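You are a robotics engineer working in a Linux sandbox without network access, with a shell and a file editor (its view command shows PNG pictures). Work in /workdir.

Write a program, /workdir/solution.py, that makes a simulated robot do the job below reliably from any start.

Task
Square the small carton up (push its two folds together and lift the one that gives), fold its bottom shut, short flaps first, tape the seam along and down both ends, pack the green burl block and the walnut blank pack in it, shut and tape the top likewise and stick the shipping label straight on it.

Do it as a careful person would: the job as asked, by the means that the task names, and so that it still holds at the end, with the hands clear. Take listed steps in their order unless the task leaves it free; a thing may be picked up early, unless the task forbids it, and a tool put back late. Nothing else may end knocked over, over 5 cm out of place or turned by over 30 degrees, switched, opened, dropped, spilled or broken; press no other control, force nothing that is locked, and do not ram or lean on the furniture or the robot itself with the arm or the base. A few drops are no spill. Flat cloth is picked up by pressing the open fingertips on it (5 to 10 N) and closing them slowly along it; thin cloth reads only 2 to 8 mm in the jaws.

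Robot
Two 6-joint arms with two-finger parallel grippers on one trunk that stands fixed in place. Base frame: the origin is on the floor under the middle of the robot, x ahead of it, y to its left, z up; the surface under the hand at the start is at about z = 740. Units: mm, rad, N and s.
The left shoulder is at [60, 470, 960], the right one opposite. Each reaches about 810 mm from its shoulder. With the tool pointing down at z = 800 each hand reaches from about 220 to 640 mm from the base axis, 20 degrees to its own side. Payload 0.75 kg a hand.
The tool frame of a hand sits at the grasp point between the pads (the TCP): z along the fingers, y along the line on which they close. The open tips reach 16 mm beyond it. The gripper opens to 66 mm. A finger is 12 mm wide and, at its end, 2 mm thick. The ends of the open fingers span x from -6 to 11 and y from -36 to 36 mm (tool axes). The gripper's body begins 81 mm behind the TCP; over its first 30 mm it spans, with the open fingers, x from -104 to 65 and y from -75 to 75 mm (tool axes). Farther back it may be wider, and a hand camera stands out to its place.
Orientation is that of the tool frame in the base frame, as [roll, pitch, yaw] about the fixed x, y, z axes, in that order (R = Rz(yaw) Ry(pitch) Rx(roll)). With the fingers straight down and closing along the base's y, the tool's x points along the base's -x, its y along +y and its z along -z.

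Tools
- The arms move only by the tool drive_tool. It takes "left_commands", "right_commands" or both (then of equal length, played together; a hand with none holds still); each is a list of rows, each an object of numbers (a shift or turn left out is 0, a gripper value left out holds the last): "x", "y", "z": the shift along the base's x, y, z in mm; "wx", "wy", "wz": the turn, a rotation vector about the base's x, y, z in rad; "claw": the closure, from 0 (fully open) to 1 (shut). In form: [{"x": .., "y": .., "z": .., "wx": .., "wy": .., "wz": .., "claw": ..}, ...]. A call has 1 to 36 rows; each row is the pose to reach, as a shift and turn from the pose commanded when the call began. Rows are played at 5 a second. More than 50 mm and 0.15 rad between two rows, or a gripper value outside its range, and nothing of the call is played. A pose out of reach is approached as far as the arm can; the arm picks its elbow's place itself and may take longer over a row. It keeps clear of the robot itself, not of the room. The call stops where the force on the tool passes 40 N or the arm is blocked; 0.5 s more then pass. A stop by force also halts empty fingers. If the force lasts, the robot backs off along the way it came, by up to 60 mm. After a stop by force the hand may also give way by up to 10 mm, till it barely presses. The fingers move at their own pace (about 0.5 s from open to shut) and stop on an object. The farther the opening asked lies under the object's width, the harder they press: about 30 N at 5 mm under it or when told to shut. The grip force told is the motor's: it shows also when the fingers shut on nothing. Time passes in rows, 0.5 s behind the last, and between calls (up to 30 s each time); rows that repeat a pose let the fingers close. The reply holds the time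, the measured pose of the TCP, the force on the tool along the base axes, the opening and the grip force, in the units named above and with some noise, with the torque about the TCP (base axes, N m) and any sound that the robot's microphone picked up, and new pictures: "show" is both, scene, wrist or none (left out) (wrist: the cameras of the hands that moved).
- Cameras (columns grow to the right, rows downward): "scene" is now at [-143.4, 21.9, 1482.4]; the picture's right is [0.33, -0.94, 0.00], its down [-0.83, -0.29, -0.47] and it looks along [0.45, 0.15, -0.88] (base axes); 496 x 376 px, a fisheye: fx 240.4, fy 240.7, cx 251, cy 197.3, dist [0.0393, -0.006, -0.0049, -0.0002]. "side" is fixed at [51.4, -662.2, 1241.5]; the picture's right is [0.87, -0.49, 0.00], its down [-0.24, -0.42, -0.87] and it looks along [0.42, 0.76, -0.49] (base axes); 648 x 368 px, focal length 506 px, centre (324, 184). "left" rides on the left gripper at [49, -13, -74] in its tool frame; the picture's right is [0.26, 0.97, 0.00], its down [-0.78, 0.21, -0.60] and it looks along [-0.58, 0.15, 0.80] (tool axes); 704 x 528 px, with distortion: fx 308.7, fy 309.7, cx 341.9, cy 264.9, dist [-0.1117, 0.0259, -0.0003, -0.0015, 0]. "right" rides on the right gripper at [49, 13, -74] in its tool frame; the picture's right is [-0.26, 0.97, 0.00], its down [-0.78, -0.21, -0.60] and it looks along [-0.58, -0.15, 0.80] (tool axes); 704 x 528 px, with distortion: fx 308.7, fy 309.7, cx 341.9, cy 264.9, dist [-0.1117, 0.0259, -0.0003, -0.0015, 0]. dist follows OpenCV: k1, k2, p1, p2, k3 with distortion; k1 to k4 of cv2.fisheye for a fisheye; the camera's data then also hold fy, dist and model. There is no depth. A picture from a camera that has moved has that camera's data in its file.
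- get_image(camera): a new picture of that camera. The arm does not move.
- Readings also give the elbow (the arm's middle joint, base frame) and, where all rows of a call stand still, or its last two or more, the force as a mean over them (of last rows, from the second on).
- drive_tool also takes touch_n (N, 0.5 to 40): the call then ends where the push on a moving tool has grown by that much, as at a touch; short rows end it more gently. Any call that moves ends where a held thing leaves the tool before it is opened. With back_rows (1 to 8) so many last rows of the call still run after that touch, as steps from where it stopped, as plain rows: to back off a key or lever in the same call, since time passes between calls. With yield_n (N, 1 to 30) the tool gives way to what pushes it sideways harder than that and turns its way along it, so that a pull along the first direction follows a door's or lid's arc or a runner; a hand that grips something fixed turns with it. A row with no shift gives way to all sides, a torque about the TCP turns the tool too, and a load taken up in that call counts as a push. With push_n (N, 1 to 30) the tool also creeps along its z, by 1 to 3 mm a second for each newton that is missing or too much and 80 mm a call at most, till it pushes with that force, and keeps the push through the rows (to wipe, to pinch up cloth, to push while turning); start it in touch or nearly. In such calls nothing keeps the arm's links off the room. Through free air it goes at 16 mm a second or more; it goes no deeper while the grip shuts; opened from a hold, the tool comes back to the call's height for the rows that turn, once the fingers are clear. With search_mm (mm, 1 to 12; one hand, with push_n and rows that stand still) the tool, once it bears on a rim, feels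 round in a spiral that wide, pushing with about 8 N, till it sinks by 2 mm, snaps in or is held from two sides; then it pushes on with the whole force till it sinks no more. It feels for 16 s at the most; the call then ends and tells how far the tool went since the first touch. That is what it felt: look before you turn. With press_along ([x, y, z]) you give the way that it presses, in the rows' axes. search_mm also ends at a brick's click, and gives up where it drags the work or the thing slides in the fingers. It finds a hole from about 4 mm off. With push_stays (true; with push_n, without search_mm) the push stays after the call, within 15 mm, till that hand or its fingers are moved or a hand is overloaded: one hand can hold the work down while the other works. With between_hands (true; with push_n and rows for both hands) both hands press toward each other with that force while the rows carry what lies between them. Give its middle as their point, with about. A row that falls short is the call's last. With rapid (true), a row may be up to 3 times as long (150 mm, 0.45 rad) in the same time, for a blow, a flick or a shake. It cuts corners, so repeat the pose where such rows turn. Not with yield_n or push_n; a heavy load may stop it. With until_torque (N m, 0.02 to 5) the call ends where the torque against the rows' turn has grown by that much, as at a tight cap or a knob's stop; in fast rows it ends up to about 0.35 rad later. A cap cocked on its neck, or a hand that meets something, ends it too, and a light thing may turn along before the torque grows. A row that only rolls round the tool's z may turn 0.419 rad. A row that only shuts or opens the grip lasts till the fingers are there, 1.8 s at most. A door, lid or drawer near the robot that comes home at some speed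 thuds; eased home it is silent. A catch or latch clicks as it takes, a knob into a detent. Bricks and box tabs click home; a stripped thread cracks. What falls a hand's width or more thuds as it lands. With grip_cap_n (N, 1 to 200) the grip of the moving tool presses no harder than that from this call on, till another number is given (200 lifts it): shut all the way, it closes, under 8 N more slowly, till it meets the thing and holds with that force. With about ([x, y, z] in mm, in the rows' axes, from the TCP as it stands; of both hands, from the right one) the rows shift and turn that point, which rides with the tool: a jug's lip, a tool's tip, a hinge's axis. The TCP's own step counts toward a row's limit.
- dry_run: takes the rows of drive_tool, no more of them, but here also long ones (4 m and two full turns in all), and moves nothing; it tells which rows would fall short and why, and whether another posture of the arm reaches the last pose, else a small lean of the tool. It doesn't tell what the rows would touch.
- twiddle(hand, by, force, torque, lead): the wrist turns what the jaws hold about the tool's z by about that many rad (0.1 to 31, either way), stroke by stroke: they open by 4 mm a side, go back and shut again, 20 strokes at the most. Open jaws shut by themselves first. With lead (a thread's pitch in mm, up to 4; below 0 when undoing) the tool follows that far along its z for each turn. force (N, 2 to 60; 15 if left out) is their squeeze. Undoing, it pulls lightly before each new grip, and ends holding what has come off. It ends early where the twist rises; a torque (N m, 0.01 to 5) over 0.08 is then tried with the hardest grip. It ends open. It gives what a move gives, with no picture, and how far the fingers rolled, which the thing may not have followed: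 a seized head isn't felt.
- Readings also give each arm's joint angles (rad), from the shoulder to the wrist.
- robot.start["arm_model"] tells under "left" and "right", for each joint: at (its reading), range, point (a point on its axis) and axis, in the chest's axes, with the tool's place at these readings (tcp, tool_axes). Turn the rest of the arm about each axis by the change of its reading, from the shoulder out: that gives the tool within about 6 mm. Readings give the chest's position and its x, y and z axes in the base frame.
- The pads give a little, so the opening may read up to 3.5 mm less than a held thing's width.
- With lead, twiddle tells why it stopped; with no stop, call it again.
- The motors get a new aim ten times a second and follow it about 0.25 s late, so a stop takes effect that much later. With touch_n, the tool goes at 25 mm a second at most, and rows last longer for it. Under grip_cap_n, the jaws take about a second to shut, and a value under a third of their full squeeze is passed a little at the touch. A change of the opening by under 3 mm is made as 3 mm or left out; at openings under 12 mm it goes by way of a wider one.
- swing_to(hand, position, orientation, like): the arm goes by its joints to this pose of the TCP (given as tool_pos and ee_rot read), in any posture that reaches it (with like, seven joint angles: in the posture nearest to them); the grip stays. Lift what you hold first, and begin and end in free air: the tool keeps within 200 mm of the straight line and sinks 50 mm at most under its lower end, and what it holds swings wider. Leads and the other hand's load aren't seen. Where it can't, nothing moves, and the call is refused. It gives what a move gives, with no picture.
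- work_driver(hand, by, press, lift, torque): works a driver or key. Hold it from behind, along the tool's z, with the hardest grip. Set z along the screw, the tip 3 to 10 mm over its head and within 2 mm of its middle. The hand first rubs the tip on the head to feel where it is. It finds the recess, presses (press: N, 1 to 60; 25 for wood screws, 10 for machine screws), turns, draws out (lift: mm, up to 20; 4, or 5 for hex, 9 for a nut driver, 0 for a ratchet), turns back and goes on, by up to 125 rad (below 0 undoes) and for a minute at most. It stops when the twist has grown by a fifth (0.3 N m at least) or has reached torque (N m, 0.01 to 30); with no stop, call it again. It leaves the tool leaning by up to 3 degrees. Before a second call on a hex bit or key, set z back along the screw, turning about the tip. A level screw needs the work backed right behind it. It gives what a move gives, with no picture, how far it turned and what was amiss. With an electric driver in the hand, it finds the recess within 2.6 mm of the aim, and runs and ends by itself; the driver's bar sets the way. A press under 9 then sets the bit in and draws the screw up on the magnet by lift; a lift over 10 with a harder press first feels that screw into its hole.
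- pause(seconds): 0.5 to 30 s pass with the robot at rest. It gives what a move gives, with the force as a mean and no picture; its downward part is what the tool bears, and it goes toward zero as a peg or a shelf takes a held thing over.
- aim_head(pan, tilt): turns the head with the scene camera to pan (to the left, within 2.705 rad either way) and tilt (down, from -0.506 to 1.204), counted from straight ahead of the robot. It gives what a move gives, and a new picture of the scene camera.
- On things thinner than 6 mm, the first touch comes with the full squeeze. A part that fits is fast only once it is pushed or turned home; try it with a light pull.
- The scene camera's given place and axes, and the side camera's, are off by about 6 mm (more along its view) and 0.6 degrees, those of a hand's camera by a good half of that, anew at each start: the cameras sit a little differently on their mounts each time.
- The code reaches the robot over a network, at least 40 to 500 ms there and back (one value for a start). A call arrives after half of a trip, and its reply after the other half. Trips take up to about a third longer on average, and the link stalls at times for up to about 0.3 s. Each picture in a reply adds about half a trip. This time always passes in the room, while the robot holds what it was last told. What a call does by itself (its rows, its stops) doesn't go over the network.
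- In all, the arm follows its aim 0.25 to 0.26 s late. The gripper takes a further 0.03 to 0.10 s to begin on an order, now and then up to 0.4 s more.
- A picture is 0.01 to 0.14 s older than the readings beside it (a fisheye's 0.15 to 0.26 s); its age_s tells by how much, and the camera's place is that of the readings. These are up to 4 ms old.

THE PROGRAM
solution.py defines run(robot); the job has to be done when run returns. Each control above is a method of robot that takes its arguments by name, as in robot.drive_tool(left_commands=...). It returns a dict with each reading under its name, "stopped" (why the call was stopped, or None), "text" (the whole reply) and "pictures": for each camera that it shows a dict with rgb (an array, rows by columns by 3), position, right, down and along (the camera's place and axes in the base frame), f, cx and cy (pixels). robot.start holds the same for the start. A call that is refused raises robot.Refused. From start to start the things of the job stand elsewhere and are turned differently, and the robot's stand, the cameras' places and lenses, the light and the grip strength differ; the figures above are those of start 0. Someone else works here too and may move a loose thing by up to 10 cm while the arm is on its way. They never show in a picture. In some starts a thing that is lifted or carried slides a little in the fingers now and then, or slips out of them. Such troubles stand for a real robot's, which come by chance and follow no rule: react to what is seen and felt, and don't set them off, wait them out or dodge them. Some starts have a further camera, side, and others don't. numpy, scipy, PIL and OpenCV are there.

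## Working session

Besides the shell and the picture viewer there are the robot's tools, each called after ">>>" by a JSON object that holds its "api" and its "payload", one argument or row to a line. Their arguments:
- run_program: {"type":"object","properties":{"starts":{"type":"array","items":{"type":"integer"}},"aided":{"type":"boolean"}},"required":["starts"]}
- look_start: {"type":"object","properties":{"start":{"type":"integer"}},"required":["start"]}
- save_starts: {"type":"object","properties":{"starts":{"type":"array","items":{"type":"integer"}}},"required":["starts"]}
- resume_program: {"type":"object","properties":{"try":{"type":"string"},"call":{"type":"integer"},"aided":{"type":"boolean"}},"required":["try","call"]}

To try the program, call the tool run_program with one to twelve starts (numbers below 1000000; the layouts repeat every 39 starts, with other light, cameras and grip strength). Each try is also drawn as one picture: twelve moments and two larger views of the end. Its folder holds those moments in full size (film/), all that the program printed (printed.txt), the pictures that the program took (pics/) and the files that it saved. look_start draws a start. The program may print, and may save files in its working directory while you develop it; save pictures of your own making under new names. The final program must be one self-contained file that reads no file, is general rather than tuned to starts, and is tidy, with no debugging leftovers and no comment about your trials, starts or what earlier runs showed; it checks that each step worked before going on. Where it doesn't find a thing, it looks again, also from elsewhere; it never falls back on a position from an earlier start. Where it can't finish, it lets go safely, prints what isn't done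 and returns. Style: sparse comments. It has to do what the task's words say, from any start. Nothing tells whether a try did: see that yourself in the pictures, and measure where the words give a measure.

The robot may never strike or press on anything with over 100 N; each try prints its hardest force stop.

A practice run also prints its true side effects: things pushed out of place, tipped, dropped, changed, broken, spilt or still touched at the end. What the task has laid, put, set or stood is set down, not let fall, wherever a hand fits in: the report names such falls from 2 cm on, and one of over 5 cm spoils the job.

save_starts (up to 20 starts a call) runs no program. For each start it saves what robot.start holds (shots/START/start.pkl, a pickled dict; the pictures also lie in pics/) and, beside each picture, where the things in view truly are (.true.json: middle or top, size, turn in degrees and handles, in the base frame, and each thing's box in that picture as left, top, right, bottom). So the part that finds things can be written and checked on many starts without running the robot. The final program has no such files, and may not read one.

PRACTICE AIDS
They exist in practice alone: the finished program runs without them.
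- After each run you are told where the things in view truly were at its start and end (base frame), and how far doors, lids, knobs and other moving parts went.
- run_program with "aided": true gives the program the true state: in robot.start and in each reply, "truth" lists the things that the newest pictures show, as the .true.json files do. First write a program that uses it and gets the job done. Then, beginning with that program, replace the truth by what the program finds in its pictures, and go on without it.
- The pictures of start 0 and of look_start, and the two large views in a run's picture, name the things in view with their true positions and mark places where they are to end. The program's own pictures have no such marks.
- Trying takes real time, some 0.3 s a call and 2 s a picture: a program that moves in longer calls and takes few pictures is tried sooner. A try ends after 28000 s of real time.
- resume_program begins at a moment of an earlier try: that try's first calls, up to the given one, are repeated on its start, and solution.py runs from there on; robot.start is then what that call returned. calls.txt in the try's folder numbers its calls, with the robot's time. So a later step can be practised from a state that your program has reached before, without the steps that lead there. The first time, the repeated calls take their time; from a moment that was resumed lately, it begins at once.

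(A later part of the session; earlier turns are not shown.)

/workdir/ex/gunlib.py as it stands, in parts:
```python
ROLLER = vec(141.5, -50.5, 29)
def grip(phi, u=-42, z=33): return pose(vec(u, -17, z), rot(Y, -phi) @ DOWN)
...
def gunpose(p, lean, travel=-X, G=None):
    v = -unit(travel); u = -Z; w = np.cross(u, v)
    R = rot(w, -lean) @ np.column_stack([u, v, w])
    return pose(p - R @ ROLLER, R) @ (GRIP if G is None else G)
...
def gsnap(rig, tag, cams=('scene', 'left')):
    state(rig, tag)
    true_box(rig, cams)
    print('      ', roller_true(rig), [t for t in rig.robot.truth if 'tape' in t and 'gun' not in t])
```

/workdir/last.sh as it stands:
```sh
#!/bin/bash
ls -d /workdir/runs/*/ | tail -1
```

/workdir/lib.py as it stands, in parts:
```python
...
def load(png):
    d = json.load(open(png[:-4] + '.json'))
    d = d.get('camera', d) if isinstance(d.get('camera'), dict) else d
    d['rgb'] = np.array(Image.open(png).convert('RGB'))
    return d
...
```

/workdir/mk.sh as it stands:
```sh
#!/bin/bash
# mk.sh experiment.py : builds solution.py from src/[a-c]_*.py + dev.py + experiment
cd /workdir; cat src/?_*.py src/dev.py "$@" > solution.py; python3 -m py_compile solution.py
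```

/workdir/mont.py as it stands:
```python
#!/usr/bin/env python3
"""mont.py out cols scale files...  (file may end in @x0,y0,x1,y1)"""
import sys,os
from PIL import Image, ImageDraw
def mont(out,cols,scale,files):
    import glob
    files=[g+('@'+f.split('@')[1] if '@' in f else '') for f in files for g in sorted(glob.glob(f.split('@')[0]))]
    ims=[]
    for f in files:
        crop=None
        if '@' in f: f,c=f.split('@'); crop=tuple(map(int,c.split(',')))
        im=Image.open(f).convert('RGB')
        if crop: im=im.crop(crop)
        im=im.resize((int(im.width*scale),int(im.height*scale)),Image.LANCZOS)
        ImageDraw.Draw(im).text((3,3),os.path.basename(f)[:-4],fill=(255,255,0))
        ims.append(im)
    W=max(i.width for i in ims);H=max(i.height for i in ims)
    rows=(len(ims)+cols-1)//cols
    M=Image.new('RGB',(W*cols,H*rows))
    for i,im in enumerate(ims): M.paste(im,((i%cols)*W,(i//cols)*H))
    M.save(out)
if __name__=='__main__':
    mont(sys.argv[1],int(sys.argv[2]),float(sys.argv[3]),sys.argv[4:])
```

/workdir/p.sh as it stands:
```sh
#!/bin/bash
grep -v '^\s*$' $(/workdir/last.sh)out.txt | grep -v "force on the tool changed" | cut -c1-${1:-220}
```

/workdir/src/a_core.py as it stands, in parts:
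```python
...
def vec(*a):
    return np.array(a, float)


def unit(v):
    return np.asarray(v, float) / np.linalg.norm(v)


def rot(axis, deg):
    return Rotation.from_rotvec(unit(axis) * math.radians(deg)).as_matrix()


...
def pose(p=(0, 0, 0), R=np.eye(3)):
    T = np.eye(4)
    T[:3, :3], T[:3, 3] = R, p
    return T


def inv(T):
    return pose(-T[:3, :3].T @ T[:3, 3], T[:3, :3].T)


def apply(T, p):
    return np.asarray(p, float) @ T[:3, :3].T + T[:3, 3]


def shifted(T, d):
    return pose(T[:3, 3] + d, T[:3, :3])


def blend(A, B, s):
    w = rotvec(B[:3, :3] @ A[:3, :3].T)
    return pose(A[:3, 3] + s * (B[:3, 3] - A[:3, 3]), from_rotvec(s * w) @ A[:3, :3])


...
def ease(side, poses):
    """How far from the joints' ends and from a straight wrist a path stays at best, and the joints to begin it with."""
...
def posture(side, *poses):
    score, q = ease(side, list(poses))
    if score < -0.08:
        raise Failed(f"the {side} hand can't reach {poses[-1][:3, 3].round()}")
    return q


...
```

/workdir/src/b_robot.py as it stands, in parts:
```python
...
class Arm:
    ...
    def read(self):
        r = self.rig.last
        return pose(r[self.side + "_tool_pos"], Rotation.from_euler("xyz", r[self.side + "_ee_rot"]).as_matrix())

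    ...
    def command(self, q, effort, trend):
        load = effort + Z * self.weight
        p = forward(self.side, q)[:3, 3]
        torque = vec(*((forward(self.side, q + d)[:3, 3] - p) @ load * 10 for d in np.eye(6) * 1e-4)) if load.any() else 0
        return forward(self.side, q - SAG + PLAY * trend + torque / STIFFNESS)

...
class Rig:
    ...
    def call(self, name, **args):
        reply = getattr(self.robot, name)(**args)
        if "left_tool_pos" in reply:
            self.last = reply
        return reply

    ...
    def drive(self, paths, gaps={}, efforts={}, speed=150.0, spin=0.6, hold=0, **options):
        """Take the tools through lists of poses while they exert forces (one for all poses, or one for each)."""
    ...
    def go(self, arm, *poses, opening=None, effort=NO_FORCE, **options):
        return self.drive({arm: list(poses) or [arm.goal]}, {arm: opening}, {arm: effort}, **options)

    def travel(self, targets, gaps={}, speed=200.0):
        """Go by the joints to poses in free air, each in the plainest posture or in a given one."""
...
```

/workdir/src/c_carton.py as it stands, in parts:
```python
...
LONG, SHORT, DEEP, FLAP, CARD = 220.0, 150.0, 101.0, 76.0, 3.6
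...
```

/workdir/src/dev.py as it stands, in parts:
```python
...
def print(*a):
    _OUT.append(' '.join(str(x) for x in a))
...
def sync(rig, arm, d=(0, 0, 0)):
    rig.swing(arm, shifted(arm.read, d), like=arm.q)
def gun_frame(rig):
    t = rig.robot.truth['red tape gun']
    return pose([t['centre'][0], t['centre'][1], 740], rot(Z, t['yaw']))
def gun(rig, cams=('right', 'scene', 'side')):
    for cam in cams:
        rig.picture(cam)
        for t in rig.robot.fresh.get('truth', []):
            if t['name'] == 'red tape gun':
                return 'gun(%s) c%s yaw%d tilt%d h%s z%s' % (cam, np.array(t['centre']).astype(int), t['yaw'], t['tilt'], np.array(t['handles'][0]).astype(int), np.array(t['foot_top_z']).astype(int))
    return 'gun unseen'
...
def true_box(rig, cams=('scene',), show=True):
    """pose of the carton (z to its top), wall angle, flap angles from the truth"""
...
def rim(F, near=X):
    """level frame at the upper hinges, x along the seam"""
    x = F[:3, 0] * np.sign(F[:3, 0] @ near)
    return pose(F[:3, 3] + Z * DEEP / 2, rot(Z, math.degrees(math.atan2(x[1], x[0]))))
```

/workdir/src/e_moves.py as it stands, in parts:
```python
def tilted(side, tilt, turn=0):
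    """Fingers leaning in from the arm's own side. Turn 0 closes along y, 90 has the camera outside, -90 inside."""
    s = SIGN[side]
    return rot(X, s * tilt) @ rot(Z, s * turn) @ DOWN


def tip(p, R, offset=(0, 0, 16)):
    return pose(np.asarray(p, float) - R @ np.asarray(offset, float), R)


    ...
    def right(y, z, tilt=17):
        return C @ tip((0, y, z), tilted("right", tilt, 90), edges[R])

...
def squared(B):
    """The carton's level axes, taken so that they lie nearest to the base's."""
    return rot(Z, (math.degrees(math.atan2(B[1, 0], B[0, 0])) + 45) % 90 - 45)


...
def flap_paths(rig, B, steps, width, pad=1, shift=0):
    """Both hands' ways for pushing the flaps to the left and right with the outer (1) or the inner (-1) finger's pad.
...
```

```bash
cd /workdir
cat >> ex/gunlib.py <<'EOF'
FLIP = pose(R=rot(Z, 180))
def grip_true(rig):
    t = rig.robot.truth['red tape gun']
    c, h = np.array(t['centre'], float), np.array(t['handles'][0], float)
    Rm = Rotation.align_vectors([unit(h - c), -rig.right.read[:3, 1]], [unit(vec(-94, -17, 0)), Y], weights=[10, 1])[0].as_matrix()
    G = pose(c - Rm @ vec(0, 0, 29), Rm)
    return G, inv(G) @ rig.right.read
def roller_true(rig):
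    G, rel = grip_true(rig)
    return 'roller %s w %s | tcp in gun %s phi %.0f' % (apply(G, ROLLER).round().astype(int), (G[:3, 2] * 100).round().astype(int), rel[:3, 3].round().astype(int), math.degrees(math.atan2(rel[0, 2], -rel[2, 2])))
def turn_gun(rig, A, B):
    R = rig.right
    G = grip(0)
    way = [shifted(A @ G, 80 * Z), A @ G] + [shifted(blend(A @ G, B @ G, s), 4 * Z) for s in np.linspace(0, 1, 7)] + [B @ G, shifted(B @ G, 80 * Z)]
    rig.travel({R: posture('right', shifted(way[0], 60 * Z), *way)}, {R: 50})
    rig.go(R, *way[:2])
    rig.go(R, opening=0, hold=4, grip_cap_n=200)
    rig.go(R, *way[2:-1], effort=2 * Z)
    rig.go(R, opening=50, hold=2)
    rig.go(R, way[-1])
def raising(A, G, top=55):
    nose = apply(A, (150, -17, 0))
    out = []
    for deg in np.linspace(0, 90, 10):
        W = pose(nose, rot(A[:3, 1], deg)) @ pose(-nose) @ A @ G
        back = (A @ G)[:3, 3] - W[:3, 3]
        out.append(shifted(W, vec(back[0], back[1], 0) * 0.7 + Z * max(deg - top, 0) * 1.5))
    return out
def take_gun(rig, A):
    R = rig.right
    G = grip(0, -38, 34) @ FLIP
    way = raising(A, G)
    rig.travel({R: posture('right', shifted(way[0], 80 * Z), *way)}, {R: 50})
    rig.go(R, way[0])
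    rig.go(R, opening=0, hold=4, grip_cap_n=200)
    R.weight = 3
    rig.go(R, *way[1:7], speed=100)
    R.weight = 4.5
    rig.go(R, *way[7:], speed=100)
EOF
cat > ex/i6.py <<'EOF'
def experiment(rig):
    L, R = rig.left, rig.right
    sync(rig, R)
    L.cmd = L.command(L.q, -12 * Z, 0); L.effort = -12 * Z
    rig.call('aim_head', pan=-0.4, tilt=0.85)
    rig.go(R, shifted(R.goal, -100 * Y + 30 * Z))
    print(gun(rig, ('scene',)))
    turn_gun(rig, gun_frame(rig), pose((440, -520, 740), rot(Z, -115)))
    print(gun(rig, ('scene',)))
    take_gun(rig, gun_frame(rig))
    gsnap(rig, 'raised', ('scene', 'side'))
    G = grip_true(rig)[1]
    B = rim(true_box(rig)[0])
    ex = B[:3, 0]
    P = lambda x, z, lean: gunpose(apply(B, (x, 0, z + CARD)), lean, -ex, G)
    rig.go(R, shifted(R.goal, 130 * Z))
    print('ease', ease('right', [P(145, 30, 10), P(126, -55, 20), P(126, 12, 15), P(-126, 12, -52), P(-126, -55, -52)]), R.q)
    rig.go(R, P(145, 40, 5))
    gsnap(rig, 'above')
EOF
./mk.sh ex/gunlib.py ex/i6.py; sed -n 124,129p runs/049*/calls.txt
```

```text
124 220.3 s drive_tool
125 222.1 s drive_tool
126 222.3 s get_image
127 222.7 s get_image
128 224.4 s drive_tool
129 226.2 s swing_to
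```

>>> {"api": "resume_program", "payload": {
  "try": "049_start32",
  "call": 127,
  "aided": true
}}

```text
start 32: the program ran to its end; ended at 267 s after 23 calls; force stops 0; side effects: ship carton back bottom is still touched; ship carton front bottom is still touched; ship gun is still touched; picture: runs/053_start32/film.png
truly, at the start (base frame, mm): small carton middle [417.0, -20.0, 742.0], turned -84.0 degrees; green burl block middle [390.0, 190.0, 757.0], turned -5.0 degrees; small carton inside top [373.0, -24.0, 818.0], turned -84.0 degrees; walnut blank pack middle [404.0, 340.0, 751.0], turned 96.0 degrees; shipping label middle [584.0, 305.0, 815.0], turned -118.0 degrees; small carton front bottom flap middle [329.0, -29.0, 742.0], turned to 0.0 degrees (shut 90.0, open 0.0); small carton left bottom flap middle [329.0, 6.0, 748.0], turned to 0.0 degrees (shut 90.0, open 0.0); small carton back bottom flap middle [345.0, -178.0, 751.0], turned to 0.0 degrees (shut 90.0, open 0.0); small carton left wall middle [413.0, 15.0, 748.0], turned to 2.0 degrees (shut 90.0, open 0.0); maple pen blank middle [397.0, 465.0, 785.0], turned -90.0 degrees; small carton back wall middle [433.0, -169.0, 751.0], turned to 178.0 degrees (shut 90.0, open 0.0); maple pen blank middle [397.0, 510.0, 785.0], turned -90.0 degrees; label feeder middle [607.0, 292.0, 777.0], turned -118.0 degrees; blue sealing ring middle [331.0, 481.0, 767.0], turned -90.0 degrees; small carton left top flap middle [498.0, 24.0, 748.0], turned to 0.0 degrees (shut 90.0, open 0.0); small carton front top flap middle [505.0, -10.0, 742.0], turned to 0.0 degrees (shut 90.0, open 0.0)
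truly, at the end (base frame, mm): small carton middle [350.0, -192.0, 866.0], turned -3.0 degrees; green burl block middle [390.0, 190.0, 757.0], turned -5.0 degrees; small carton inside top [354.0, -115.0, 911.0], turned -3.0 degrees; walnut blank pack middle [404.0, 340.0, 751.0], turned 96.0 degrees; shipping label middle [584.0, 305.0, 815.0], turned -118.0 degrees; small carton left bottom flap middle [283.0, -113.0, 913.0], turned to 90.0 degrees (shut 90.0, open 0.0); red tape gun middle [568.0, -123.0, 1095.0], turned 172.0 degrees; small carton back bottom flap middle [362.0, -77.0, 917.0], turned to 90.3 degrees (shut 90.0, open 0.0); small carton left wall middle [245.0, -110.0, 866.0], turned to 87.6 degrees (shut 90.0, open 0.0); small carton front bottom flap middle [352.0, -154.0, 917.0], turned to 90.3 degrees (shut 90.0, open 0.0); small carton back wall middle [364.0, -39.0, 866.0], turned to 92.4 degrees (shut 90.0, open 0.0); small carton right bottom flap middle [430.0, -118.0, 913.0], turned to 90.0 degrees (shut 90.0, open 0.0); small carton left top flap middle [245.0, -110.0, 781.0], turned to 0.0 degrees (shut 90.0, open 0.0); small carton back top flap middle [364.0, -38.0, 778.0], turned to -1.5 degrees (shut 90.0, open 0.0); carton leaflet middle [728.0, -23.0, 873.0], turned -90.0 degrees
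truly, parts that move: small carton front bottom flap turns from 90 (shut) to 0 (open) degrees: 0 at the start, 0 to 90.3 on the way, 90.3 at the end; small carton left bottom flap turns from 90 (shut) to 0 (open) degrees: 0 at the start, 0 to 90 on the way, 90 at the end; small carton back bottom flap turns from 90 (shut) to 0 (open) degrees: 0 at the start, 0 to 90.3 on the way, 90.3 at the end; small carton left wall turns from 90 (shut) to 0 (open) degrees: 2 at the start, 2 to 87.6 on the way, 87.6 at the end; small carton back wall turns from 90 (shut) to 0 (open) degrees: 178 at the start, 92.4 to 178 on the way, 92.4 at the end; small carton left top flap turns from 90 (shut) to 0 (open) degrees: 0 at the start, 0 to 0 on the way, 0 at the end; small carton front top flap turns from 90 (shut) to 0 (open) degrees: 0 at the start, 0 to 0 on the way, 0 at the end; small carton right bottom flap turns from 90 (shut) to 0 (open) degrees: 90 at the start, 90 to 90 on the way, 90 at the end
```

```bash
cd /workdir; ./p.sh; ls runs/053*/pics/*.png | tail -6
```

```text
gun(scene) c[ 510 -426  769] yaw36 tilt0 h[ 444 -495  769] z[740 798]
gun(scene) c[ 445 -518  769] yaw-115 tilt0 h[ 468 -426  769] z[740 798]
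[16 t=260] raised | L p[ 287 -103  937] e[0 0 0] F[ 0  4 20] g66 | R p[ 419 -537  979] e[ 1  0 -2] F[-1  2 -3] g22
      box [ 357 -116  865] x [-100    5    0] z [   0    0 -100] ang 87.6 bot 90 90 90 90 top - 0 -2 - n10 res 1.9
       roller [ 380 -525  793] w [-42 -90   5] | tcp in gun [-44 -13  33] phi -2 []
      box [ 357 -116  865] x [-100    5    0] z [   0    0 -100] ang 87.6 bot 90 90 90 90 top - 0 -2 - n10 res 1.9
ease (np.float64(0.27052877098457695), array([ 0.3,  0.6,  1.1, -1.5, -1.3,  1.5])) [-0.7  0.2  1.9  1.4  1.8 -2.1]
[21 t=266] above | L p[ 287 -103  937] e[0 0 0] F[ 1  2 19] g66 | R p[ 555 -129 1137] e[ 0  0 -4] F[-4 -1 -4] g22
      box [ 357 -116  865] x [-100    5    0] z [   0    0 -100] ang 87.6 bot 90 90 90 90 top - 0 -2 - n10 res 1.9
       roller [ 505 -119  959] w [  -5 -100    0] | tcp in gun [-41 -17  36] phi -1 []
runs/053_start32/pics/178_scene.png
runs/053_start32/pics/185_scene.png
runs/053_start32/pics/186_side.png
runs/053_start32/pics/187_scene.png
runs/053_start32/pics/190_scene.png
runs/053_start32/pics/191_left.png
```

```bash
cd /workdir
cat > ex/i7.py <<'EOF'
def experiment(rig):
    L, R = rig.left, rig.right
    R.weight = 4.5
    sync(rig, R)
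    L.cmd = L.command(L.q, -12 * Z, 0); L.effort = -12 * Z
    B = rim(true_box(rig)[0])
    G = grip_true(rig)[1]
    ex = B[:3, 0]
    P = lambda x, z, lean: gunpose(apply(B, (x, 0, z + CARD)), lean, -ex, G)
    rig.go(R, P(140, -20, 20), P(134, -72, 25), speed=100)
    rig.go(R, P(126, -72, 25), speed=30)
    gsnap(rig, 'at wall', ('scene',))
    for z, f in ((-60, 3), (-48, 6), (-36, 9), (-24, 12)):
        rig.go(R, effort=-f * ex)
        rig.go(R, P(126, z, 25), effort=-f * ex, speed=30)
        gsnap(rig, 'wall %d' % f, ('scene',))
    rig.drive({R: [P(126, -4, 20), P(124, 10, 15), P(116, 17, 10), P(104, 14, 10), P(98, 12, 5)]}, efforts={R: [-10 * ex, -4 * ex, 0 * Z, -4 * Z, -10 * Z]}, speed=30)
    gsnap(rig, 'corner')
    rig.go(R, P(0, 12, -10), effort=-10 * Z, speed=50)
    gsnap(rig, 'half', ('scene', 'left', 'side'))
    side = tip(apply(B, (20, 60, CARD)), squared(B) @ tilted('left', 40, -90))
    rig.go(L, L.goal, shifted(L.goal, 30 * Z + 20 * Y))
    rig.go(L, shifted(side, 30 * Z + 30 * Y - 60 * X))
    gsnap(rig, 'left off', ('scene', 'side'))
    rig.go(L, shifted(side, 10 * Z), side, speed=60)
    rig.go(L, effort=-16 * Z)
    rig.drive({R: [P(-100, 12, -30), P(-108, 12, -52)]}, efforts={R: -10 * Z}, speed=50)
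    gsnap(rig, 'near end', ('scene', 'side'))
    rig.drive({R: [P(-122, 10, -54), P(-130, 0, -54), P(-127, -15, -54), P(-126, -58, -54)]}, efforts={R: [-4 * Z, 0 * Z, 8 * ex, 8 * ex]}, speed=30)
    gsnap(rig, 'near wall', ('scene', 'side'))
EOF
./mk.sh ex/gunlib.py ex/i7.py; tail -1 runs/053*/calls.txt
```

```text
150 266.9 s get_image
```

>>> {"api": "resume_program", "payload": {
  "try": "053_start32",
  "call": 150,
  "aided": true
}}

```text
start 32: the program ran to its end; ended at 305 s after 30 calls; force stops 0; side effects: ship carton back bottom is still touched; ship gun is still touched; picture: runs/054_start32/film.png
truly, at the start (base frame, mm): small carton middle [417.0, -20.0, 742.0], turned -84.0 degrees; green burl block middle [390.0, 190.0, 757.0], turned -5.0 degrees; small carton inside top [373.0, -24.0, 818.0], turned -84.0 degrees; walnut blank pack middle [404.0, 340.0, 751.0], turned 96.0 degrees; shipping label middle [584.0, 305.0, 815.0], turned -118.0 degrees; small carton front bottom flap middle [329.0, -29.0, 742.0], turned to 0.0 degrees (shut 90.0, open 0.0); small carton left bottom flap middle [329.0, 6.0, 748.0], turned to 0.0 degrees (shut 90.0, open 0.0); small carton back bottom flap middle [345.0, -178.0, 751.0], turned to 0.0 degrees (shut 90.0, open 0.0); small carton left wall middle [413.0, 15.0, 748.0], turned to 2.0 degrees (shut 90.0, open 0.0); maple pen blank middle [397.0, 465.0, 785.0], turned -90.0 degrees; small carton back wall middle [433.0, -169.0, 751.0], turned to 178.0 degrees (shut 90.0, open 0.0); maple pen blank middle [397.0, 510.0, 785.0], turned -90.0 degrees; label feeder middle [607.0, 292.0, 777.0], turned -118.0 degrees; blue sealing ring middle [331.0, 481.0, 767.0], turned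 -90.0 degrees; small carton left top flap middle [498.0, 24.0, 748.0], turned to 0.0 degrees (shut 90.0, open 0.0); small carton front top flap middle [505.0, -10.0, 742.0], turned to 0.0 degrees (shut 90.0, open 0.0)
truly, at the end (base frame, mm): small carton middle [328.0, -199.0, 866.0], turned -10.0 degrees; green burl block middle [390.0, 190.0, 757.0], turned -5.0 degrees; small carton inside top [341.0, -123.0, 911.0], turned -10.0 degrees; walnut blank pack middle [404.0, 340.0, 751.0], turned 96.0 degrees; shipping label middle [584.0, 305.0, 815.0], turned -118.0 degrees; small carton back bottom flap middle [353.0, -86.0, 917.0], turned to 90.3 degrees (shut 90.0, open 0.0); small carton back wall middle [360.0, -48.0, 866.0], turned to 92.4 degrees (shut 90.0, open 0.0); red tape gun middle [392.0, -117.0, 1080.0], turned -5.0 degrees; small carton front bottom flap middle [334.0, -161.0, 917.0], turned to 90.3 degrees (shut 90.0, open 0.0); small carton left bottom flap middle [271.0, -113.0, 913.0], turned to 90.1 degrees (shut 90.0, open 0.0); small carton back top flap middle [360.0, -49.0, 778.0], turned to 0.3 degrees (shut 90.0, open 0.0); small carton left wall middle [234.0, -105.0, 866.0], turned to 87.6 degrees (shut 90.0, open 0.0); small carton left top flap middle [234.0, -105.0, 782.0], turned to 0.0 degrees (shut 90.0, open 0.0); carton leaflet middle [728.0, -23.0, 873.0], turned -90.0 degrees; label feeder middle [607.0, 292.0, 777.0], turned -118.0 degrees
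truly, parts that move: small carton front bottom flap turns from 90 (shut) to 0 (open) degrees: 0 at the start, 0 to 90.3 on the way, 90.3 at the end; small carton left bottom flap turns from 90 (shut) to 0 (open) degrees: 0 at the start, 0 to 90.1 on the way, 90.1 at the end; small carton back bottom flap turns from 90 (shut) to 0 (open) degrees: 0 at the start, 0 to 90.3 on the way, 90.3 at the end; small carton left wall turns from 90 (shut) to 0 (open) degrees: 2 at the start, 2 to 87.6 on the way, 87.6 at the end; small carton back wall turns from 90 (shut) to 0 (open) degrees: 178 at the start, 92.4 to 178 on the way, 92.4 at the end; small carton left top flap turns from 90 (shut) to 0 (open) degrees: 0 at the start, 0 to 0 on the way, 0 at the end; small carton front top flap turns from 90 (shut) to 0 (open) degrees: 0 at the start, -0.7 to 3 on the way, 2.7 at the end; small carton right bottom flap turns from 90 (shut) to 0 (open) degrees: 90 at the start, 90 to 90 on the way, 90 at the end
```

```bash
cd /workdir; ./p.sh | sed 's/ bot 90 90 90 90 top.*//'; ls runs/054*/pics/*.png | tail -12
```

```text
      box [ 357 -116  866] x [-100    5    0] z [   0    0 -100] ang 87.6
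[4 t=272] at wall | L p[ 287 -103  937] e[0 0 0] F[ 1  3 21] g66 | R p[ 596 -134  987] e[  3  -1 -15] F[ 5  1 -5] g22
      box [ 357 -116  866] x [-100    5    0] z [   0    0 -100] ang 87.6
       roller [ 483 -122  833] w [  -6 -100    1] | tcp in gun [-47 -16  35] phi -0 []
[7 t=274] wall 3 | L p[ 287 -103  937] e[0 0 0] F[ 1  3 20] g66 | R p[ 594 -134  998] e[  2  -1 -16] F[ 2 -1 -6] g22
      box [ 357 -116  866] x [-100    5    0] z [   0    0 -100] ang 87.6
       roller [ 483 -122  842] w [  -6 -100    0] | tcp in gun [-47 -16  35] phi -0 []
[10 t=277] wall 6 | L p[ 287 -103  937] e[0 0 0] F[ 1  2 20] g66 | R p[ 592 -131 1010] e[  0   2 -16] F[ 3  0 -6] g22
      box [ 357 -116  866] x [-100    5    0] z [   0    0 -100] ang 87.6
       roller [ 484 -120  853] w [  -5 -100    0] | tcp in gun [-47 -16  35] phi 0 []
[13 t=280] wall 9 | L p[ 287 -103  937] e[0 0 0] F[-1  3 21] g66 | R p[ 588 -126 1023] e[ -4   8 -15] F[ 4  0 -7] g22
      box [ 357 -116  866] x [-100    5    0] z [   0    0 -100] ang 87.6
       roller [ 483 -116  865] w [  -3 -100    1] | tcp in gun [-45 -15  36] phi 0 []
[16 t=282] wall 12 | L p[ 287 -103  937] e[0 0 0] F[ 0  3 20] g66 | R p[ 584 -120 1036] e[ -9  13 -14] F[ 3 -1 -6] g22
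      box [ 357 -116  866] x [-100    5    0] z [   0    0 -100] ang 87.6
       roller [ 483 -113  873] w [  -2 -100    1] | tcp in gun [-47 -16  36] phi -0 []
  [18] heard: rip
[18 t=288] corner | L p[ 287 -103  937] e[0 0 0] F[ 1  1 19] g66 | R p[ 519 -140 1111] e[ 14 -11  -3] F[9 1 6] g22
      box [ 357 -116  866] x [-100    5    0] z [   0    0 -100] ang 87.6
       roller [ 477 -128  924] w [  -9 -100   -1] | tcp in gun [-47 -15  34] phi -0 []
  [21] heard: rip, rip
[21 t=292] half | L p[ 279 -107  937] e[-8 -4  0] F[-2  3 20] g66 | R p[ 360 -121 1116] e[ 2  1 -5] F[ 4 -1  3] g27
      box [ 344 -124  866] x [-99  17   0] z [   0    0 -100] ang 87.6
       roller [ 410 -122  931] w [  -5 -100    2] | tcp in gun [-47 -13  35] phi -1 []
[26 t=300] left off | L p[312 -16 945] e[ -8   0 -17] F[ 1 -2  0] g66 | R p[ 360 -121 1117] e[ 1  0 -5] F[2 0 4] g26
      box [ 344 -119  866] x [-99  17   0] z [   0    0 -100] ang 87.6
       roller [ 408 -118  930] w [  -5 -100    0] | tcp in gun [-47 -14  35] phi -0 []
ceback (most recent call last):
  File "solution.py", line 684, in run
    experiment(rig)
    ~~~~~~~~~~^^^^^
  File "solution.py", line 860, in experiment
    rig.drive({R: [P(-100, 12, -30), P(-108, 12, -52)]}, efforts={R: -10 * Z}, speed=50)
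    ~~~~~~~~~^^^^^^^^^^^^^^^^^^^^^^^^^^^^^^^^^^^^^^^^^^^^^^^^^^^^^^^^^^^^^^^^^^^^^^^^^^^
  File "solution.py", line 332, in drive
    commands = {a: a.commands(steps[a] + steps[a][-1:] * hold) for a in arms}
                   ~~~~~~~~~~^^^^^^^^^^^^^^^^^^^^^^^^^^^^^^^^^
  File "solution.py", line 273, in commands
    raise Failed(f"the {self.side} hand can't reach {T[:3, 3].round()}")
<run_path>.Failed: the right hand can't reach [ 167. -112. 1097.]
runs/054_start32/pics/198_scene.png
runs/054_start32/pics/201_scene.png
runs/054_start32/pics/204_scene.png
runs/054_start32/pics/207_scene.png
runs/054_start32/pics/210_scene.png
runs/054_start32/pics/212_scene.png
runs/054_start32/pics/213_left.png
runs/054_start32/pics/215_scene.png
runs/054_start32/pics/216_left.png
runs/054_start32/pics/217_side.png
runs/054_start32/pics/220_scene.png
runs/054_start32/pics/221_side.png
```

```bash
cd /workdir; python3 mont.py v/a.png 2 1.1 "runs/054*/pics/213_left.png" "runs/054*/pics/216_left.png" "runs/054*/pics/217_side.png@330,40,600,300" "runs/054*/pics/221_side.png@330,40,600,300"; python3 - <<'EOF'
import pickle,glob
L=pickle.load(open(glob.glob('runs/054*/log.pkl')[0],'rb'))
for c in L:
    r=c['reply']
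    if c['name']=='drive_tool' and 'right_commands' in c['args']: print(c['n'], r['right_contact_force'], r['right_moment'], r['right_finger_gap'], r['right_joint angles'], r.get('heard'))
EOF
```

```text
3 [-3.5, 0.3, -3.9] [-0.08, -0.03, -0.06] 21.8 [0.255, 0.869, 0.0, 1.077, 1.689, 1.286, -1.541] None
4 [5.4, 1.0, -5.4] [-0.1, -0.17, 0.0] 21.8 [0.255, 0.866, 0.0, 1.121, 1.7, 1.285, -1.569] None
6 [6.7, 0.3, -5.8] [-0.03, -0.28, -0.04] 21.8 [0.255, 0.86, 0.0, 1.129, 1.703, 1.285, -1.578] None
7 [1.6, -0.7, -5.7] [-0.02, -0.33, -0.04] 21.8 [0.257, 0.843, 0.0, 1.126, 1.695, 1.281, -1.553] None
9 [2.8, -0.1, -4.7] [-0.07, -0.47, -0.05] 21.8 [0.258, 0.843, 0.0, 1.122, 1.689, 1.281, -1.553] None
10 [2.6, -0.4, -6.4] [0.0, -0.5, -0.03] 21.8 [0.26, 0.827, 0.0, 1.114, 1.679, 1.281, -1.527] None
12 [3.3, -0.8, -5.7] [-0.11, -0.52, -0.03] 21.8 [0.267, 0.822, 0.0, 1.108, 1.674, 1.281, -1.525] None
13 [3.9, -0.5, -6.6] [-0.04, -0.54, -0.01] 22.0 [0.271, 0.81, 0.0, 1.098, 1.663, 1.281, -1.501] None
15 [5.3, -0.4, -5.5] [-0.11, -0.58, -0.1] 22.1 [0.278, 0.801, 0.0, 1.098, 1.663, 1.278, -1.499] None
16 [3.1, -0.9, -5.9] [-0.05, -0.63, -0.05] 22.3 [0.281, 0.787, 0.0, 1.091, 1.655, 1.278, -1.475] None
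18 [8.9, 0.9, 5.8] [0.13, -0.51, -0.03] 22.0 [0.29, 0.424, 0.0, 1.491, 1.717, 1.216, -1.874] rip
21 [4.0, -0.6, 2.9] [0.0, -0.38, 0.0] 26.8 [0.476, 0.01, 0.0, 2.058, 1.843, 1.112, -2.327] rip, rip
```

View /workdir/v/a.png

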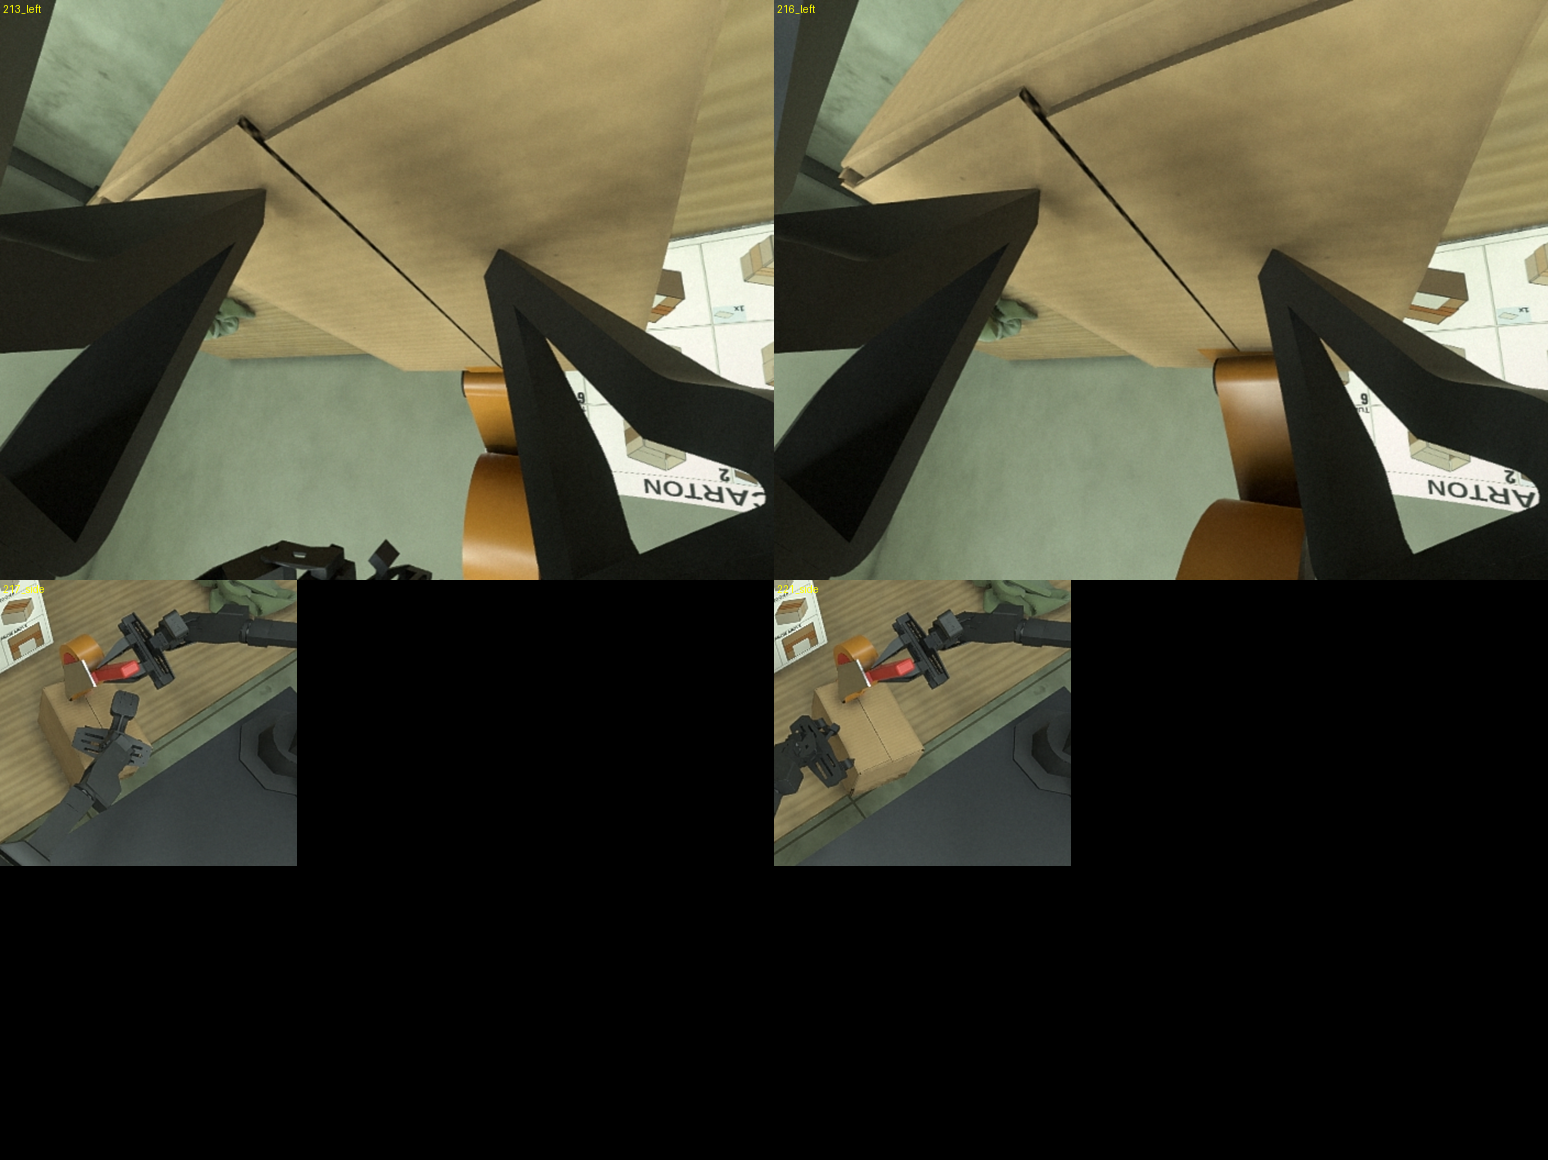

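```bash
cd /workdir
cat tab2.py | head -40; python3 tab2.py | cut -c1-200
```

```text
import json,glob,numpy as np
for s in range(39):
    T={}
    for f in glob.glob(f'shots/{s}/pics/*.true.json'):
        for t in json.load(open(f))['things']: T[t['name']]=t
    def corners(t):
        a=np.radians(t['yaw']); u=np.array([np.cos(a),np.sin(a)]); v=np.array([-u[1],u[0]])
        return np.array([np.array(t['centre'][:2])+i*u*t['size'][0]/2+j*v*t['size'][1]/2 for i in(-1,1) for j in(-1,1)])
    b=min(corners(T[n])[:,1].min() for n in('green burl block','walnut blank pack'))
    g=T.get('red tape gun')
    print(s,'blocks ymin %d'%b, ('gun %s yaw %d ymax %d span %d'%(g['centre'][:2],g['yaw'],corners(g)[:,1].max(),b-corners(g)[:,1].max())) if g else '', [ (n[:7],T[n]['centre'][:2],T[n]['size'][:2]) for n in T if 'leaflet' in n or 'cloth' in n][:2])
print(sorted(T))
0 blocks ymin 169  []
1 blocks ymin 38  []
2 blocks ymin 86  []
3 blocks ymin 47  []
4 blocks ymin -7  []
5 blocks ymin 88  []
6 blocks ymin 34  []
7 blocks ymin 56  []
8 blocks ymin 77  []
9 blocks ymin 55  []
10 blocks ymin -38  []
11 blocks ymin 147  []
12 blocks ymin 87  []
13 blocks ymin 75  []
14 blocks ymin 99  []
15 blocks ymin 64  []
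16 blocks ymin 99  []
17 blocks ymin -4  []
18 blocks ymin 129  []
19 blocks ymin -6  []
20 blocks ymin 138  []
21 blocks ymin 105  []
22 blocks ymin -7  []
23 blocks ymin 89  []
24 blocks ymin 126  []
25 blocks ymin 34  []
26 blocks ymin 19  [('carton ', [701.0, -161.0], [420.0, 193.0])]
27 blocks ymin 104  []
28 blocks ymin 138  []
29 blocks ymin 92  []
30 blocks ymin -66  []
31 blocks ymin 110  []
32 blocks ymin 162  []
33 blocks ymin 53  []
34 blocks ymin 35  []
35 blocks ymin -81  []
36 blocks ymin 25  []
37 blocks ymin 46  []
38 blocks ymin 42  []
['blue sealing ring', 'green burl block', 'label feeder', 'maple pen blank', 'shipping label', 'small carton', 'small carton back bottom flap', 'small carton back wall', 'small carton front bottom fla
```

```bash
cd /workdir; cat tab.py | head -30; python3 tab.py | cut -c1-170; cat lib.py | head -50
```

```text
import json,glob,pickle,collections
names=collections.Counter()
for s in range(39):
    T={}
    for f in glob.glob(f'shots/{s}/pics/*.true.json'):
        for t in json.load(open(f))['things']:
            T[t['name']]=t
    for n in T: names[n]+=1
    def g(n):
        t=T.get(n)
        if not t: return '   -   '
        return '%4d %4d %3d y%4d'%(*t['centre'],t.get('yaw',0))
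    d=pickle.load(open(f'shots/{s}/start.pkl','rb'))
    print(s,'|',' | '.join(g(n) for n in ['small carton','green burl block','walnut blank pack','shipping label','label feeder','maple pen blank']), 'side' in d['pictures'])
    for n in T:
        if 'tape' in n: print('      ',T[n])
print(names)
0 |  427   -8 742 y -70 |  359  233 757 y 102 |  454  294 751 y -75 |  547  231 815 y -90 |  573  231 777 y -90 |  397  415 785 y -90 True
1 |  395 -135 742 y -90 |  335   65 757 y  -4 |  363  146 751 y -14 |  505  140 815 y -90 |  531  140 777 y -90 |  347  405 785 y -90 True
2 |  420  -85 742 y -86 |  455  148 757 y  54 |  489  310 751 y-104 |  596  250 815 y -70 |  621  259 777 y -70 |  397  505 785 y -90 True
3 |  395 -135 742 y -90 |  372   79 757 y   9 |  317  241 751 y  10 |  505  140 815 y -90 |  531  140 777 y -90 |  347  315 785 y -90 True
4 |  470 -192 742 y -94 |  338   53 757 y -88 |  360  191 751 y 165 |  555  140 815 y -90 |  581  140 777 y -90 |  397  360 785 y -90 True
5 |  495  -35 742 y -90 |  532  128 757 y -17 |  500  262 751 y  75 |  605  240 815 y -90 |  631  240 777 y -90 |  447  460 785 y -90 True
6 |    -    |  353   78 757 y-158 |  385  184 751 y  22 |  589  170 815 y -93 |    -    |  397  360 785 y -90 True
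7 |  406 -130 742 y-115 |  342  103 757 y -26 |  395  255 751 y -49 |  547  206 815 y-115 |  570  195 777 y-115 |  347  410 785 y -90 True
8 |  445  -85 742 y -90 |  348  107 757 y 173 |  347  234 751 y  -1 |  555  190 815 y -90 |  581  190 777 y -90 |  397  455 785 y -90 True
9 |  465 -133 742 y-106 |  395  119 757 y -73 |  518  152 751 y -67 |  635  156 815 y -78 |    -    |  447  365 785 y -90 True
10 |  498 -180 742 y -91 |  393   25 757 y-106 |  283  101 751 y -95 |  546   31 815 y -62 |  569   43 777 y -62 |  347  355 785 y -90 True
11 |  423 -108 742 y -76 |  345  211 757 y-105 |  475  257 751 y-102 |  608   72 815 y-100 |    -    |  397  405 785 y -90 True
12 |  465  -68 742 y-110 |  364  123 757 y-167 |  335  215 751 y   4 |  505  190 815 y -90 |  531  190 777 y -90 |  347  365 785 y -90 True
13 |  438  -68 742 y -87 |  398  131 757 y -40 |  419  268 751 y  25 |  562  233 815 y-112 |    -    |  397  410 785 y -90 True
14 |  455  -50 742 y -66 |  326  163 757 y -74 |  487  288 751 y-105 |  575  227 815 y -88 |  601  228 777 y -88 |  397  460 785 y -90 True
15 |  433  -90 742 y -91 |  418   87 757 y 180 |  356  288 751 y -13 |  511  251 815 y-114 |  535  240 777 y-114 |  397  415 785 y -90 True
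16 |  518  -27 742 y -91 |  443  134 757 y -12 |  434  267 751 y-114 |  586  269 815 y -80 |  612  273 777 y -80 |  397  505 785 y -90 True
17 |  397 -158 742 y -63 |  365   34 757 y -16 |  421  212 751 y 162 |  556   78 815 y -92 |    -    |  397  315 785 y -90 True
18 |  420  -44 742 y -97 |  379  191 757 y  52 |  374  304 751 y 178 |  561  253 815 y-127 |  582  238 777 y-127 |  397  460 785 y -90 True
19 |  418 -161 742 y -90 |  367   51 757 y 137 |  401  192 751 y  69 |  561  112 815 y-110 |    -    |  397  315 785 y -90 True
20 |  322   -3 742 y -88 |  311  202 757 y 121 |  335  360 751 y  14 |  522  292 815 y -86 |  548  294 777 y -86 |  347  510 785 y -90 True
21 |  489  -68 742 y -92 |  350  142 757 y  14 |  345  288 751 y 140 |  514  223 815 y -88 |  540  224 777 y -88 |  397  505 785 y -90 True
22 |  474 -217 742 y-130 |  403   56 757 y -77 |  362  178 751 y-159 |  494   61 815 y -92 |  520   60 777 y -92 |  347  310 785 y -90 True
23 |  369  -76 742 y -73 |  478  152 757 y  83 |  354  194 751 y  53 |  575  149 815 y-106 |    -    |    -    True
24 |  406  -51 742 y -52 |  365  160 757 y 169 |  410  302 751 y -39 |  554  204 815 y-118 |    -    |  397  415 785 y -90 True
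25 |  374 -125 742 y -85 |  377   74 757 y-163 |  457  201 751 y -88 |  584  183 815 y-105 |    -    |  397  360 785 y -90 True
26 |  369 -158 742 y -76 |  462   43 757 y-179 |  380  227 751 y 158 |  519  173 815 y-100 |    -    |  347  315 785 y -90 True
27 |  442  -94 742 y-116 |  369  130 757 y-177 |  388  264 751 y -40 |  527  123 815 y -61 |  550  136 777 y -61 |  347  410 785 y -90 True
28 |  445 -135 742 y -90 |  410  249 757 y-176 |  385  165 751 y   4 |  555  140 815 y -90 |    -    |  397  405 785 y -90 True
29 |  403  -51 742 y -85 |  364  122 757 y-173 |  393  247 751 y -29 |  555  140 815 y -96 |    -    |  397  365 785 y -90 True
30 |  407 -281 742 y -82 |  350  -10 757 y -41 |  517  139 751 y-178 |  548  -20 815 y -88 |    -    |    -    True
31 |  397  -76 742 y -73 |  362  134 757 y   1 |  362  275 751 y  30 |  496  269 815 y -80 |  522  274 777 y -80 |  397  460 785 y -90 True
32 |  417  -20 742 y -84 |  390  190 757 y  -5 |  404  340 751 y  96 |  584  305 815 y-118 |  607  292 777 y-118 |  397  510 785 y -90 True
33 |  447 -105 742 y -76 |  422  104 757 y-149 |  370  255 751 y-141 |  552  172 815 y-102 |    -    |  347  410 785 y -90 True
34 |  415 -138 742 y -77 |  321   84 757 y-152 |  351  203 751 y -30 |  606  128 815 y -85 |  632  130 777 y -85 |  347  410 785 y -90 True
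35 |    -    |  396  -19 757 y  98 |  357  135 751 y   6 |  513    1 815 y-117 |    -    |  397  260 785 y -90 True
36 |  482  -85 742 y -98 |  354   90 757 y  72 |  302  256 751 y  79 |  547  172 815 y-103 |  572  166 777 y-103 |  347  455 785 y -90 True
37 |  464 -100 742 y-104 |  370  108 757 y  86 |  427  240 751 y -10 |  564  179 815 y -69 |  588  188 777 y -69 |  397  405 785 y -90 True
38 |  438  -95 742 y -91 |  416   75 757 y 170 |  405  297 751 y   5 |  505  190 815 y -90 |  531  190 777 y -90 |  347  455 785 y -90 True
Counter({'green burl block': 39, 'small carton inside': 39, 'walnut blank pack': 39, 'shipping label': 39, 'small carton front bottom flap': 39, 'small carton left bottom
import json, pickle, glob, sys
exec(open('/workdir/src/a_core.py').read())
from PIL import Image, ImageDraw
np.set_printoptions(precision=1, suppress=True, linewidth=200)
def load(png):
    d = json.load(open(png[:-4] + '.json'))
    d = d.get('camera', d) if isinstance(d.get('camera'), dict) else d
    d['rgb'] = np.array(Image.open(png).convert('RGB'))
    return d
def ortho(cam, T, u0, u1, v0, v1, s=2.0, grid=20):
    us, vs = np.arange(u0, u1, 1 / s), np.arange(v1, v0, -1 / s)
    U, V = np.meshgrid(us, vs)
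    px = cam.project(apply(T, np.stack([U, V, 0 * U], -1))).astype(np.float32)
    im = Image.fromarray(cv2.remap(cam.rgb, px[..., 0], px[..., 1], cv2.INTER_CUBIC))
    d = ImageDraw.Draw(im)
    if grid:
        for u in range(int(math.ceil(u0 / grid)) * grid, int(u1), grid):
            for v in range(int(math.ceil(v0 / grid)) * grid, int(v1), grid):
                x, y = (u - u0) * s, (v1 - v) * s
                d.line([x - 2, y, x + 2, y], fill=(0, 255, 255)); d.line([x, y - 2, x, y + 2], fill=(0, 255, 255))
            d.text(((u - u0) * s - 8, 0), str(u), fill=(255, 255, 0))
        for v in range(int(math.ceil(v0 / grid)) * grid, int(v1), grid): d.text((0, (v1 - v) * s - 5), str(v), fill=(255, 255, 0))
    return im
def stack(ims, out, cols=1):
    W, H = max(i.width for i in ims), max(i.height for i in ims)
    M = Image.new('RGB', (W * cols, H * ((len(ims) + cols - 1) // cols)))
    for k, i in enumerate(ims): M.paste(i, (k % cols * W, k // cols * H))
    M.save(out)
```

```bash
cd /workdir; cat > t2.py <<'EOF'
for f in ('a_core','c_carton','e_moves'): exec(open('src/%s.py'%f).read())
exec(open('ex/gunlib.py').read())
np.set_printoptions(precision=2, suppress=True, linewidth=200)
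def path(B, G):
    P=lambda x,z,l: gunpose(apply(B,(x,0,z+CARD)),l,-B[:3,0],G)
    return [P(140,25,5),P(130,-60,15),P(126,20,10),P(0,12,10),P(-100,12,0),P(-126,12,-54),P(-126,-60,-54),P(-126,-60,-35)]
for top in (917,845):
 for phi in (35,45):
  G=grip(phi,-40)@FLIP
  for c in ((350,-60),(350,-130),(400,-60),(400,-130),(400,-200)):
    out=[]
    for yaw in (-10,-15,-20,-25,-30,-35):
        B=pose((*c,top),rot(Z,yaw))
        steps = ((0, 110, 15, 28), (0, 56, 15, 28), (50, 52, 0, 36), (92, 40, 0, 44))
        class rig: 
            class left: side='left'
            class right: side='right'
        ps=flap_paths(rig,B,steps,30)
        out.append('%d:%5.2f/%5.2f'%(yaw,ease('right',path(B,G))[0],ease('left',ps[rig.left])[0]))
    print(top,phi,c,' '.join(out))
EOF
python3 t2.py
```

```text
917 35 (350, -60) -10: 0.25/ 0.29 -15: 0.28/ 0.29 -20: 0.28/ 0.29 -25: 0.28/ 0.29 -30: 0.28/ 0.22 -35: 0.29/-9.00
917 35 (350, -130) -10: 0.20/ 0.27 -15: 0.23/ 0.03 -20: 0.28/-9.00 -25: 0.28/-9.00 -30: 0.28/-9.00 -35: 0.28/-9.00
917 35 (400, -60) -10:-9.00/ 0.29 -15: 0.15/ 0.29 -20: 0.28/ 0.10 -25: 0.28/-9.00 -30: 0.29/-9.00 -35: 0.29/-9.00
917 35 (400, -130) -10: 0.10/-9.00 -15: 0.17/-9.00 -20: 0.24/-9.00 -25: 0.28/-9.00 -30: 0.28/-9.00 -35: 0.28/-9.00
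917 35 (400, -200) -10:-0.03/-9.00 -15: 0.09/-9.00 -20: 0.19/-9.00 -25: 0.22/-9.00 -30: 0.28/-9.00 -35: 0.28/-9.00
917 45 (350, -60) -10:-0.03/ 0.29 -15: 0.29/ 0.29 -20: 0.29/ 0.29 -25: 0.29/ 0.29 -30: 0.29/ 0.22 -35: 0.29/-9.00
917 45 (350, -130) -10: 0.29/ 0.27 -15: 0.29/ 0.03 -20: 0.29/-9.00 -25: 0.29/-9.00 -30: 0.29/-9.00 -35: 0.29/-9.00
917 45 (400, -60) -10:-9.00/ 0.29 -15:-9.00/ 0.29 -20:-9.00/ 0.10 -25: 0.29/-9.00 -30: 0.29/-9.00 -35: 0.29/-9.00
917 45 (400, -130) -10:-9.00/-9.00 -15:-0.09/-9.00 -20: 0.29/-9.00 -25: 0.29/-9.00 -30: 0.29/-9.00 -35: 0.29/-9.00
917 45 (400, -200) -10:-9.00/-9.00 -15: 0.25/-9.00 -20: 0.29/-9.00 -25: 0.29/-9.00 -30: 0.29/-9.00 -35: 0.29/-9.00
845 35 (350, -60) -10:-0.50/ 0.29 -15:-0.17/ 0.29 -20:-0.01/ 0.29 -25: 0.04/ 0.29 -30: 0.21/ 0.29 -35: 0.28/ 0.29
845 35 (350, -130) -10:-0.68/ 0.29 -15:-0.35/ 0.29 -20:-0.29/ 0.29 -25:-0.02/ 0.10 -30:-0.06/-9.00 -35: 0.18/-9.00
845 35 (400, -60) -10:-0.49/ 0.29 -15:-0.41/ 0.29 -20:-0.05/ 0.29 -25: 0.06/ 0.29 -30: 0.13/ 0.09 -35: 0.26/-9.00
845 35 (400, -130) -10: 0.00/ 0.24 -15:-0.63/-0.14 -20:-0.43/-9.00 -25:-0.23/-9.00 -30: 0.01/-9.00 -35:-0.00/-9.00
845 35 (400, -200) -10:-0.69/-9.00 -15:-0.41/-9.00 -20:-0.60/-9.00 -25:-0.41/-9.00 -30:-0.30/-9.00 -35:-0.05/-9.00
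845 45 (350, -60) -10: 0.28/ 0.29 -15: 0.29/ 0.29 -20: 0.29/ 0.29 -25: 0.29/ 0.29 -30: 0.29/ 0.29 -35: 0.29/ 0.29
845 45 (350, -130) -10: 0.19/ 0.29 -15: 0.28/ 0.29 -20: 0.29/ 0.29 -25: 0.29/ 0.10 -30: 0.29/-9.00 -35: 0.29/-9.00
845 45 (400, -60) -10:-9.00/ 0.29 -15: 0.21/ 0.29 -20: 0.29/ 0.29 -25: 0.29/ 0.29 -30: 0.29/ 0.09 -35: 0.29/-9.00
845 45 (400, -130) -10: 0.11/ 0.24 -15: 0.21/-0.14 -20: 0.28/-9.00 -25: 0.29/-9.00 -30: 0.29/-9.00 -35: 0.29/-9.00
845 45 (400, -200) -10: 0.00/-9.00 -15: 0.13/-9.00 -20: 0.18/-9.00 -25: 0.26/-9.00 -30: 0.28/-9.00 -35: 0.29/-9.00
```

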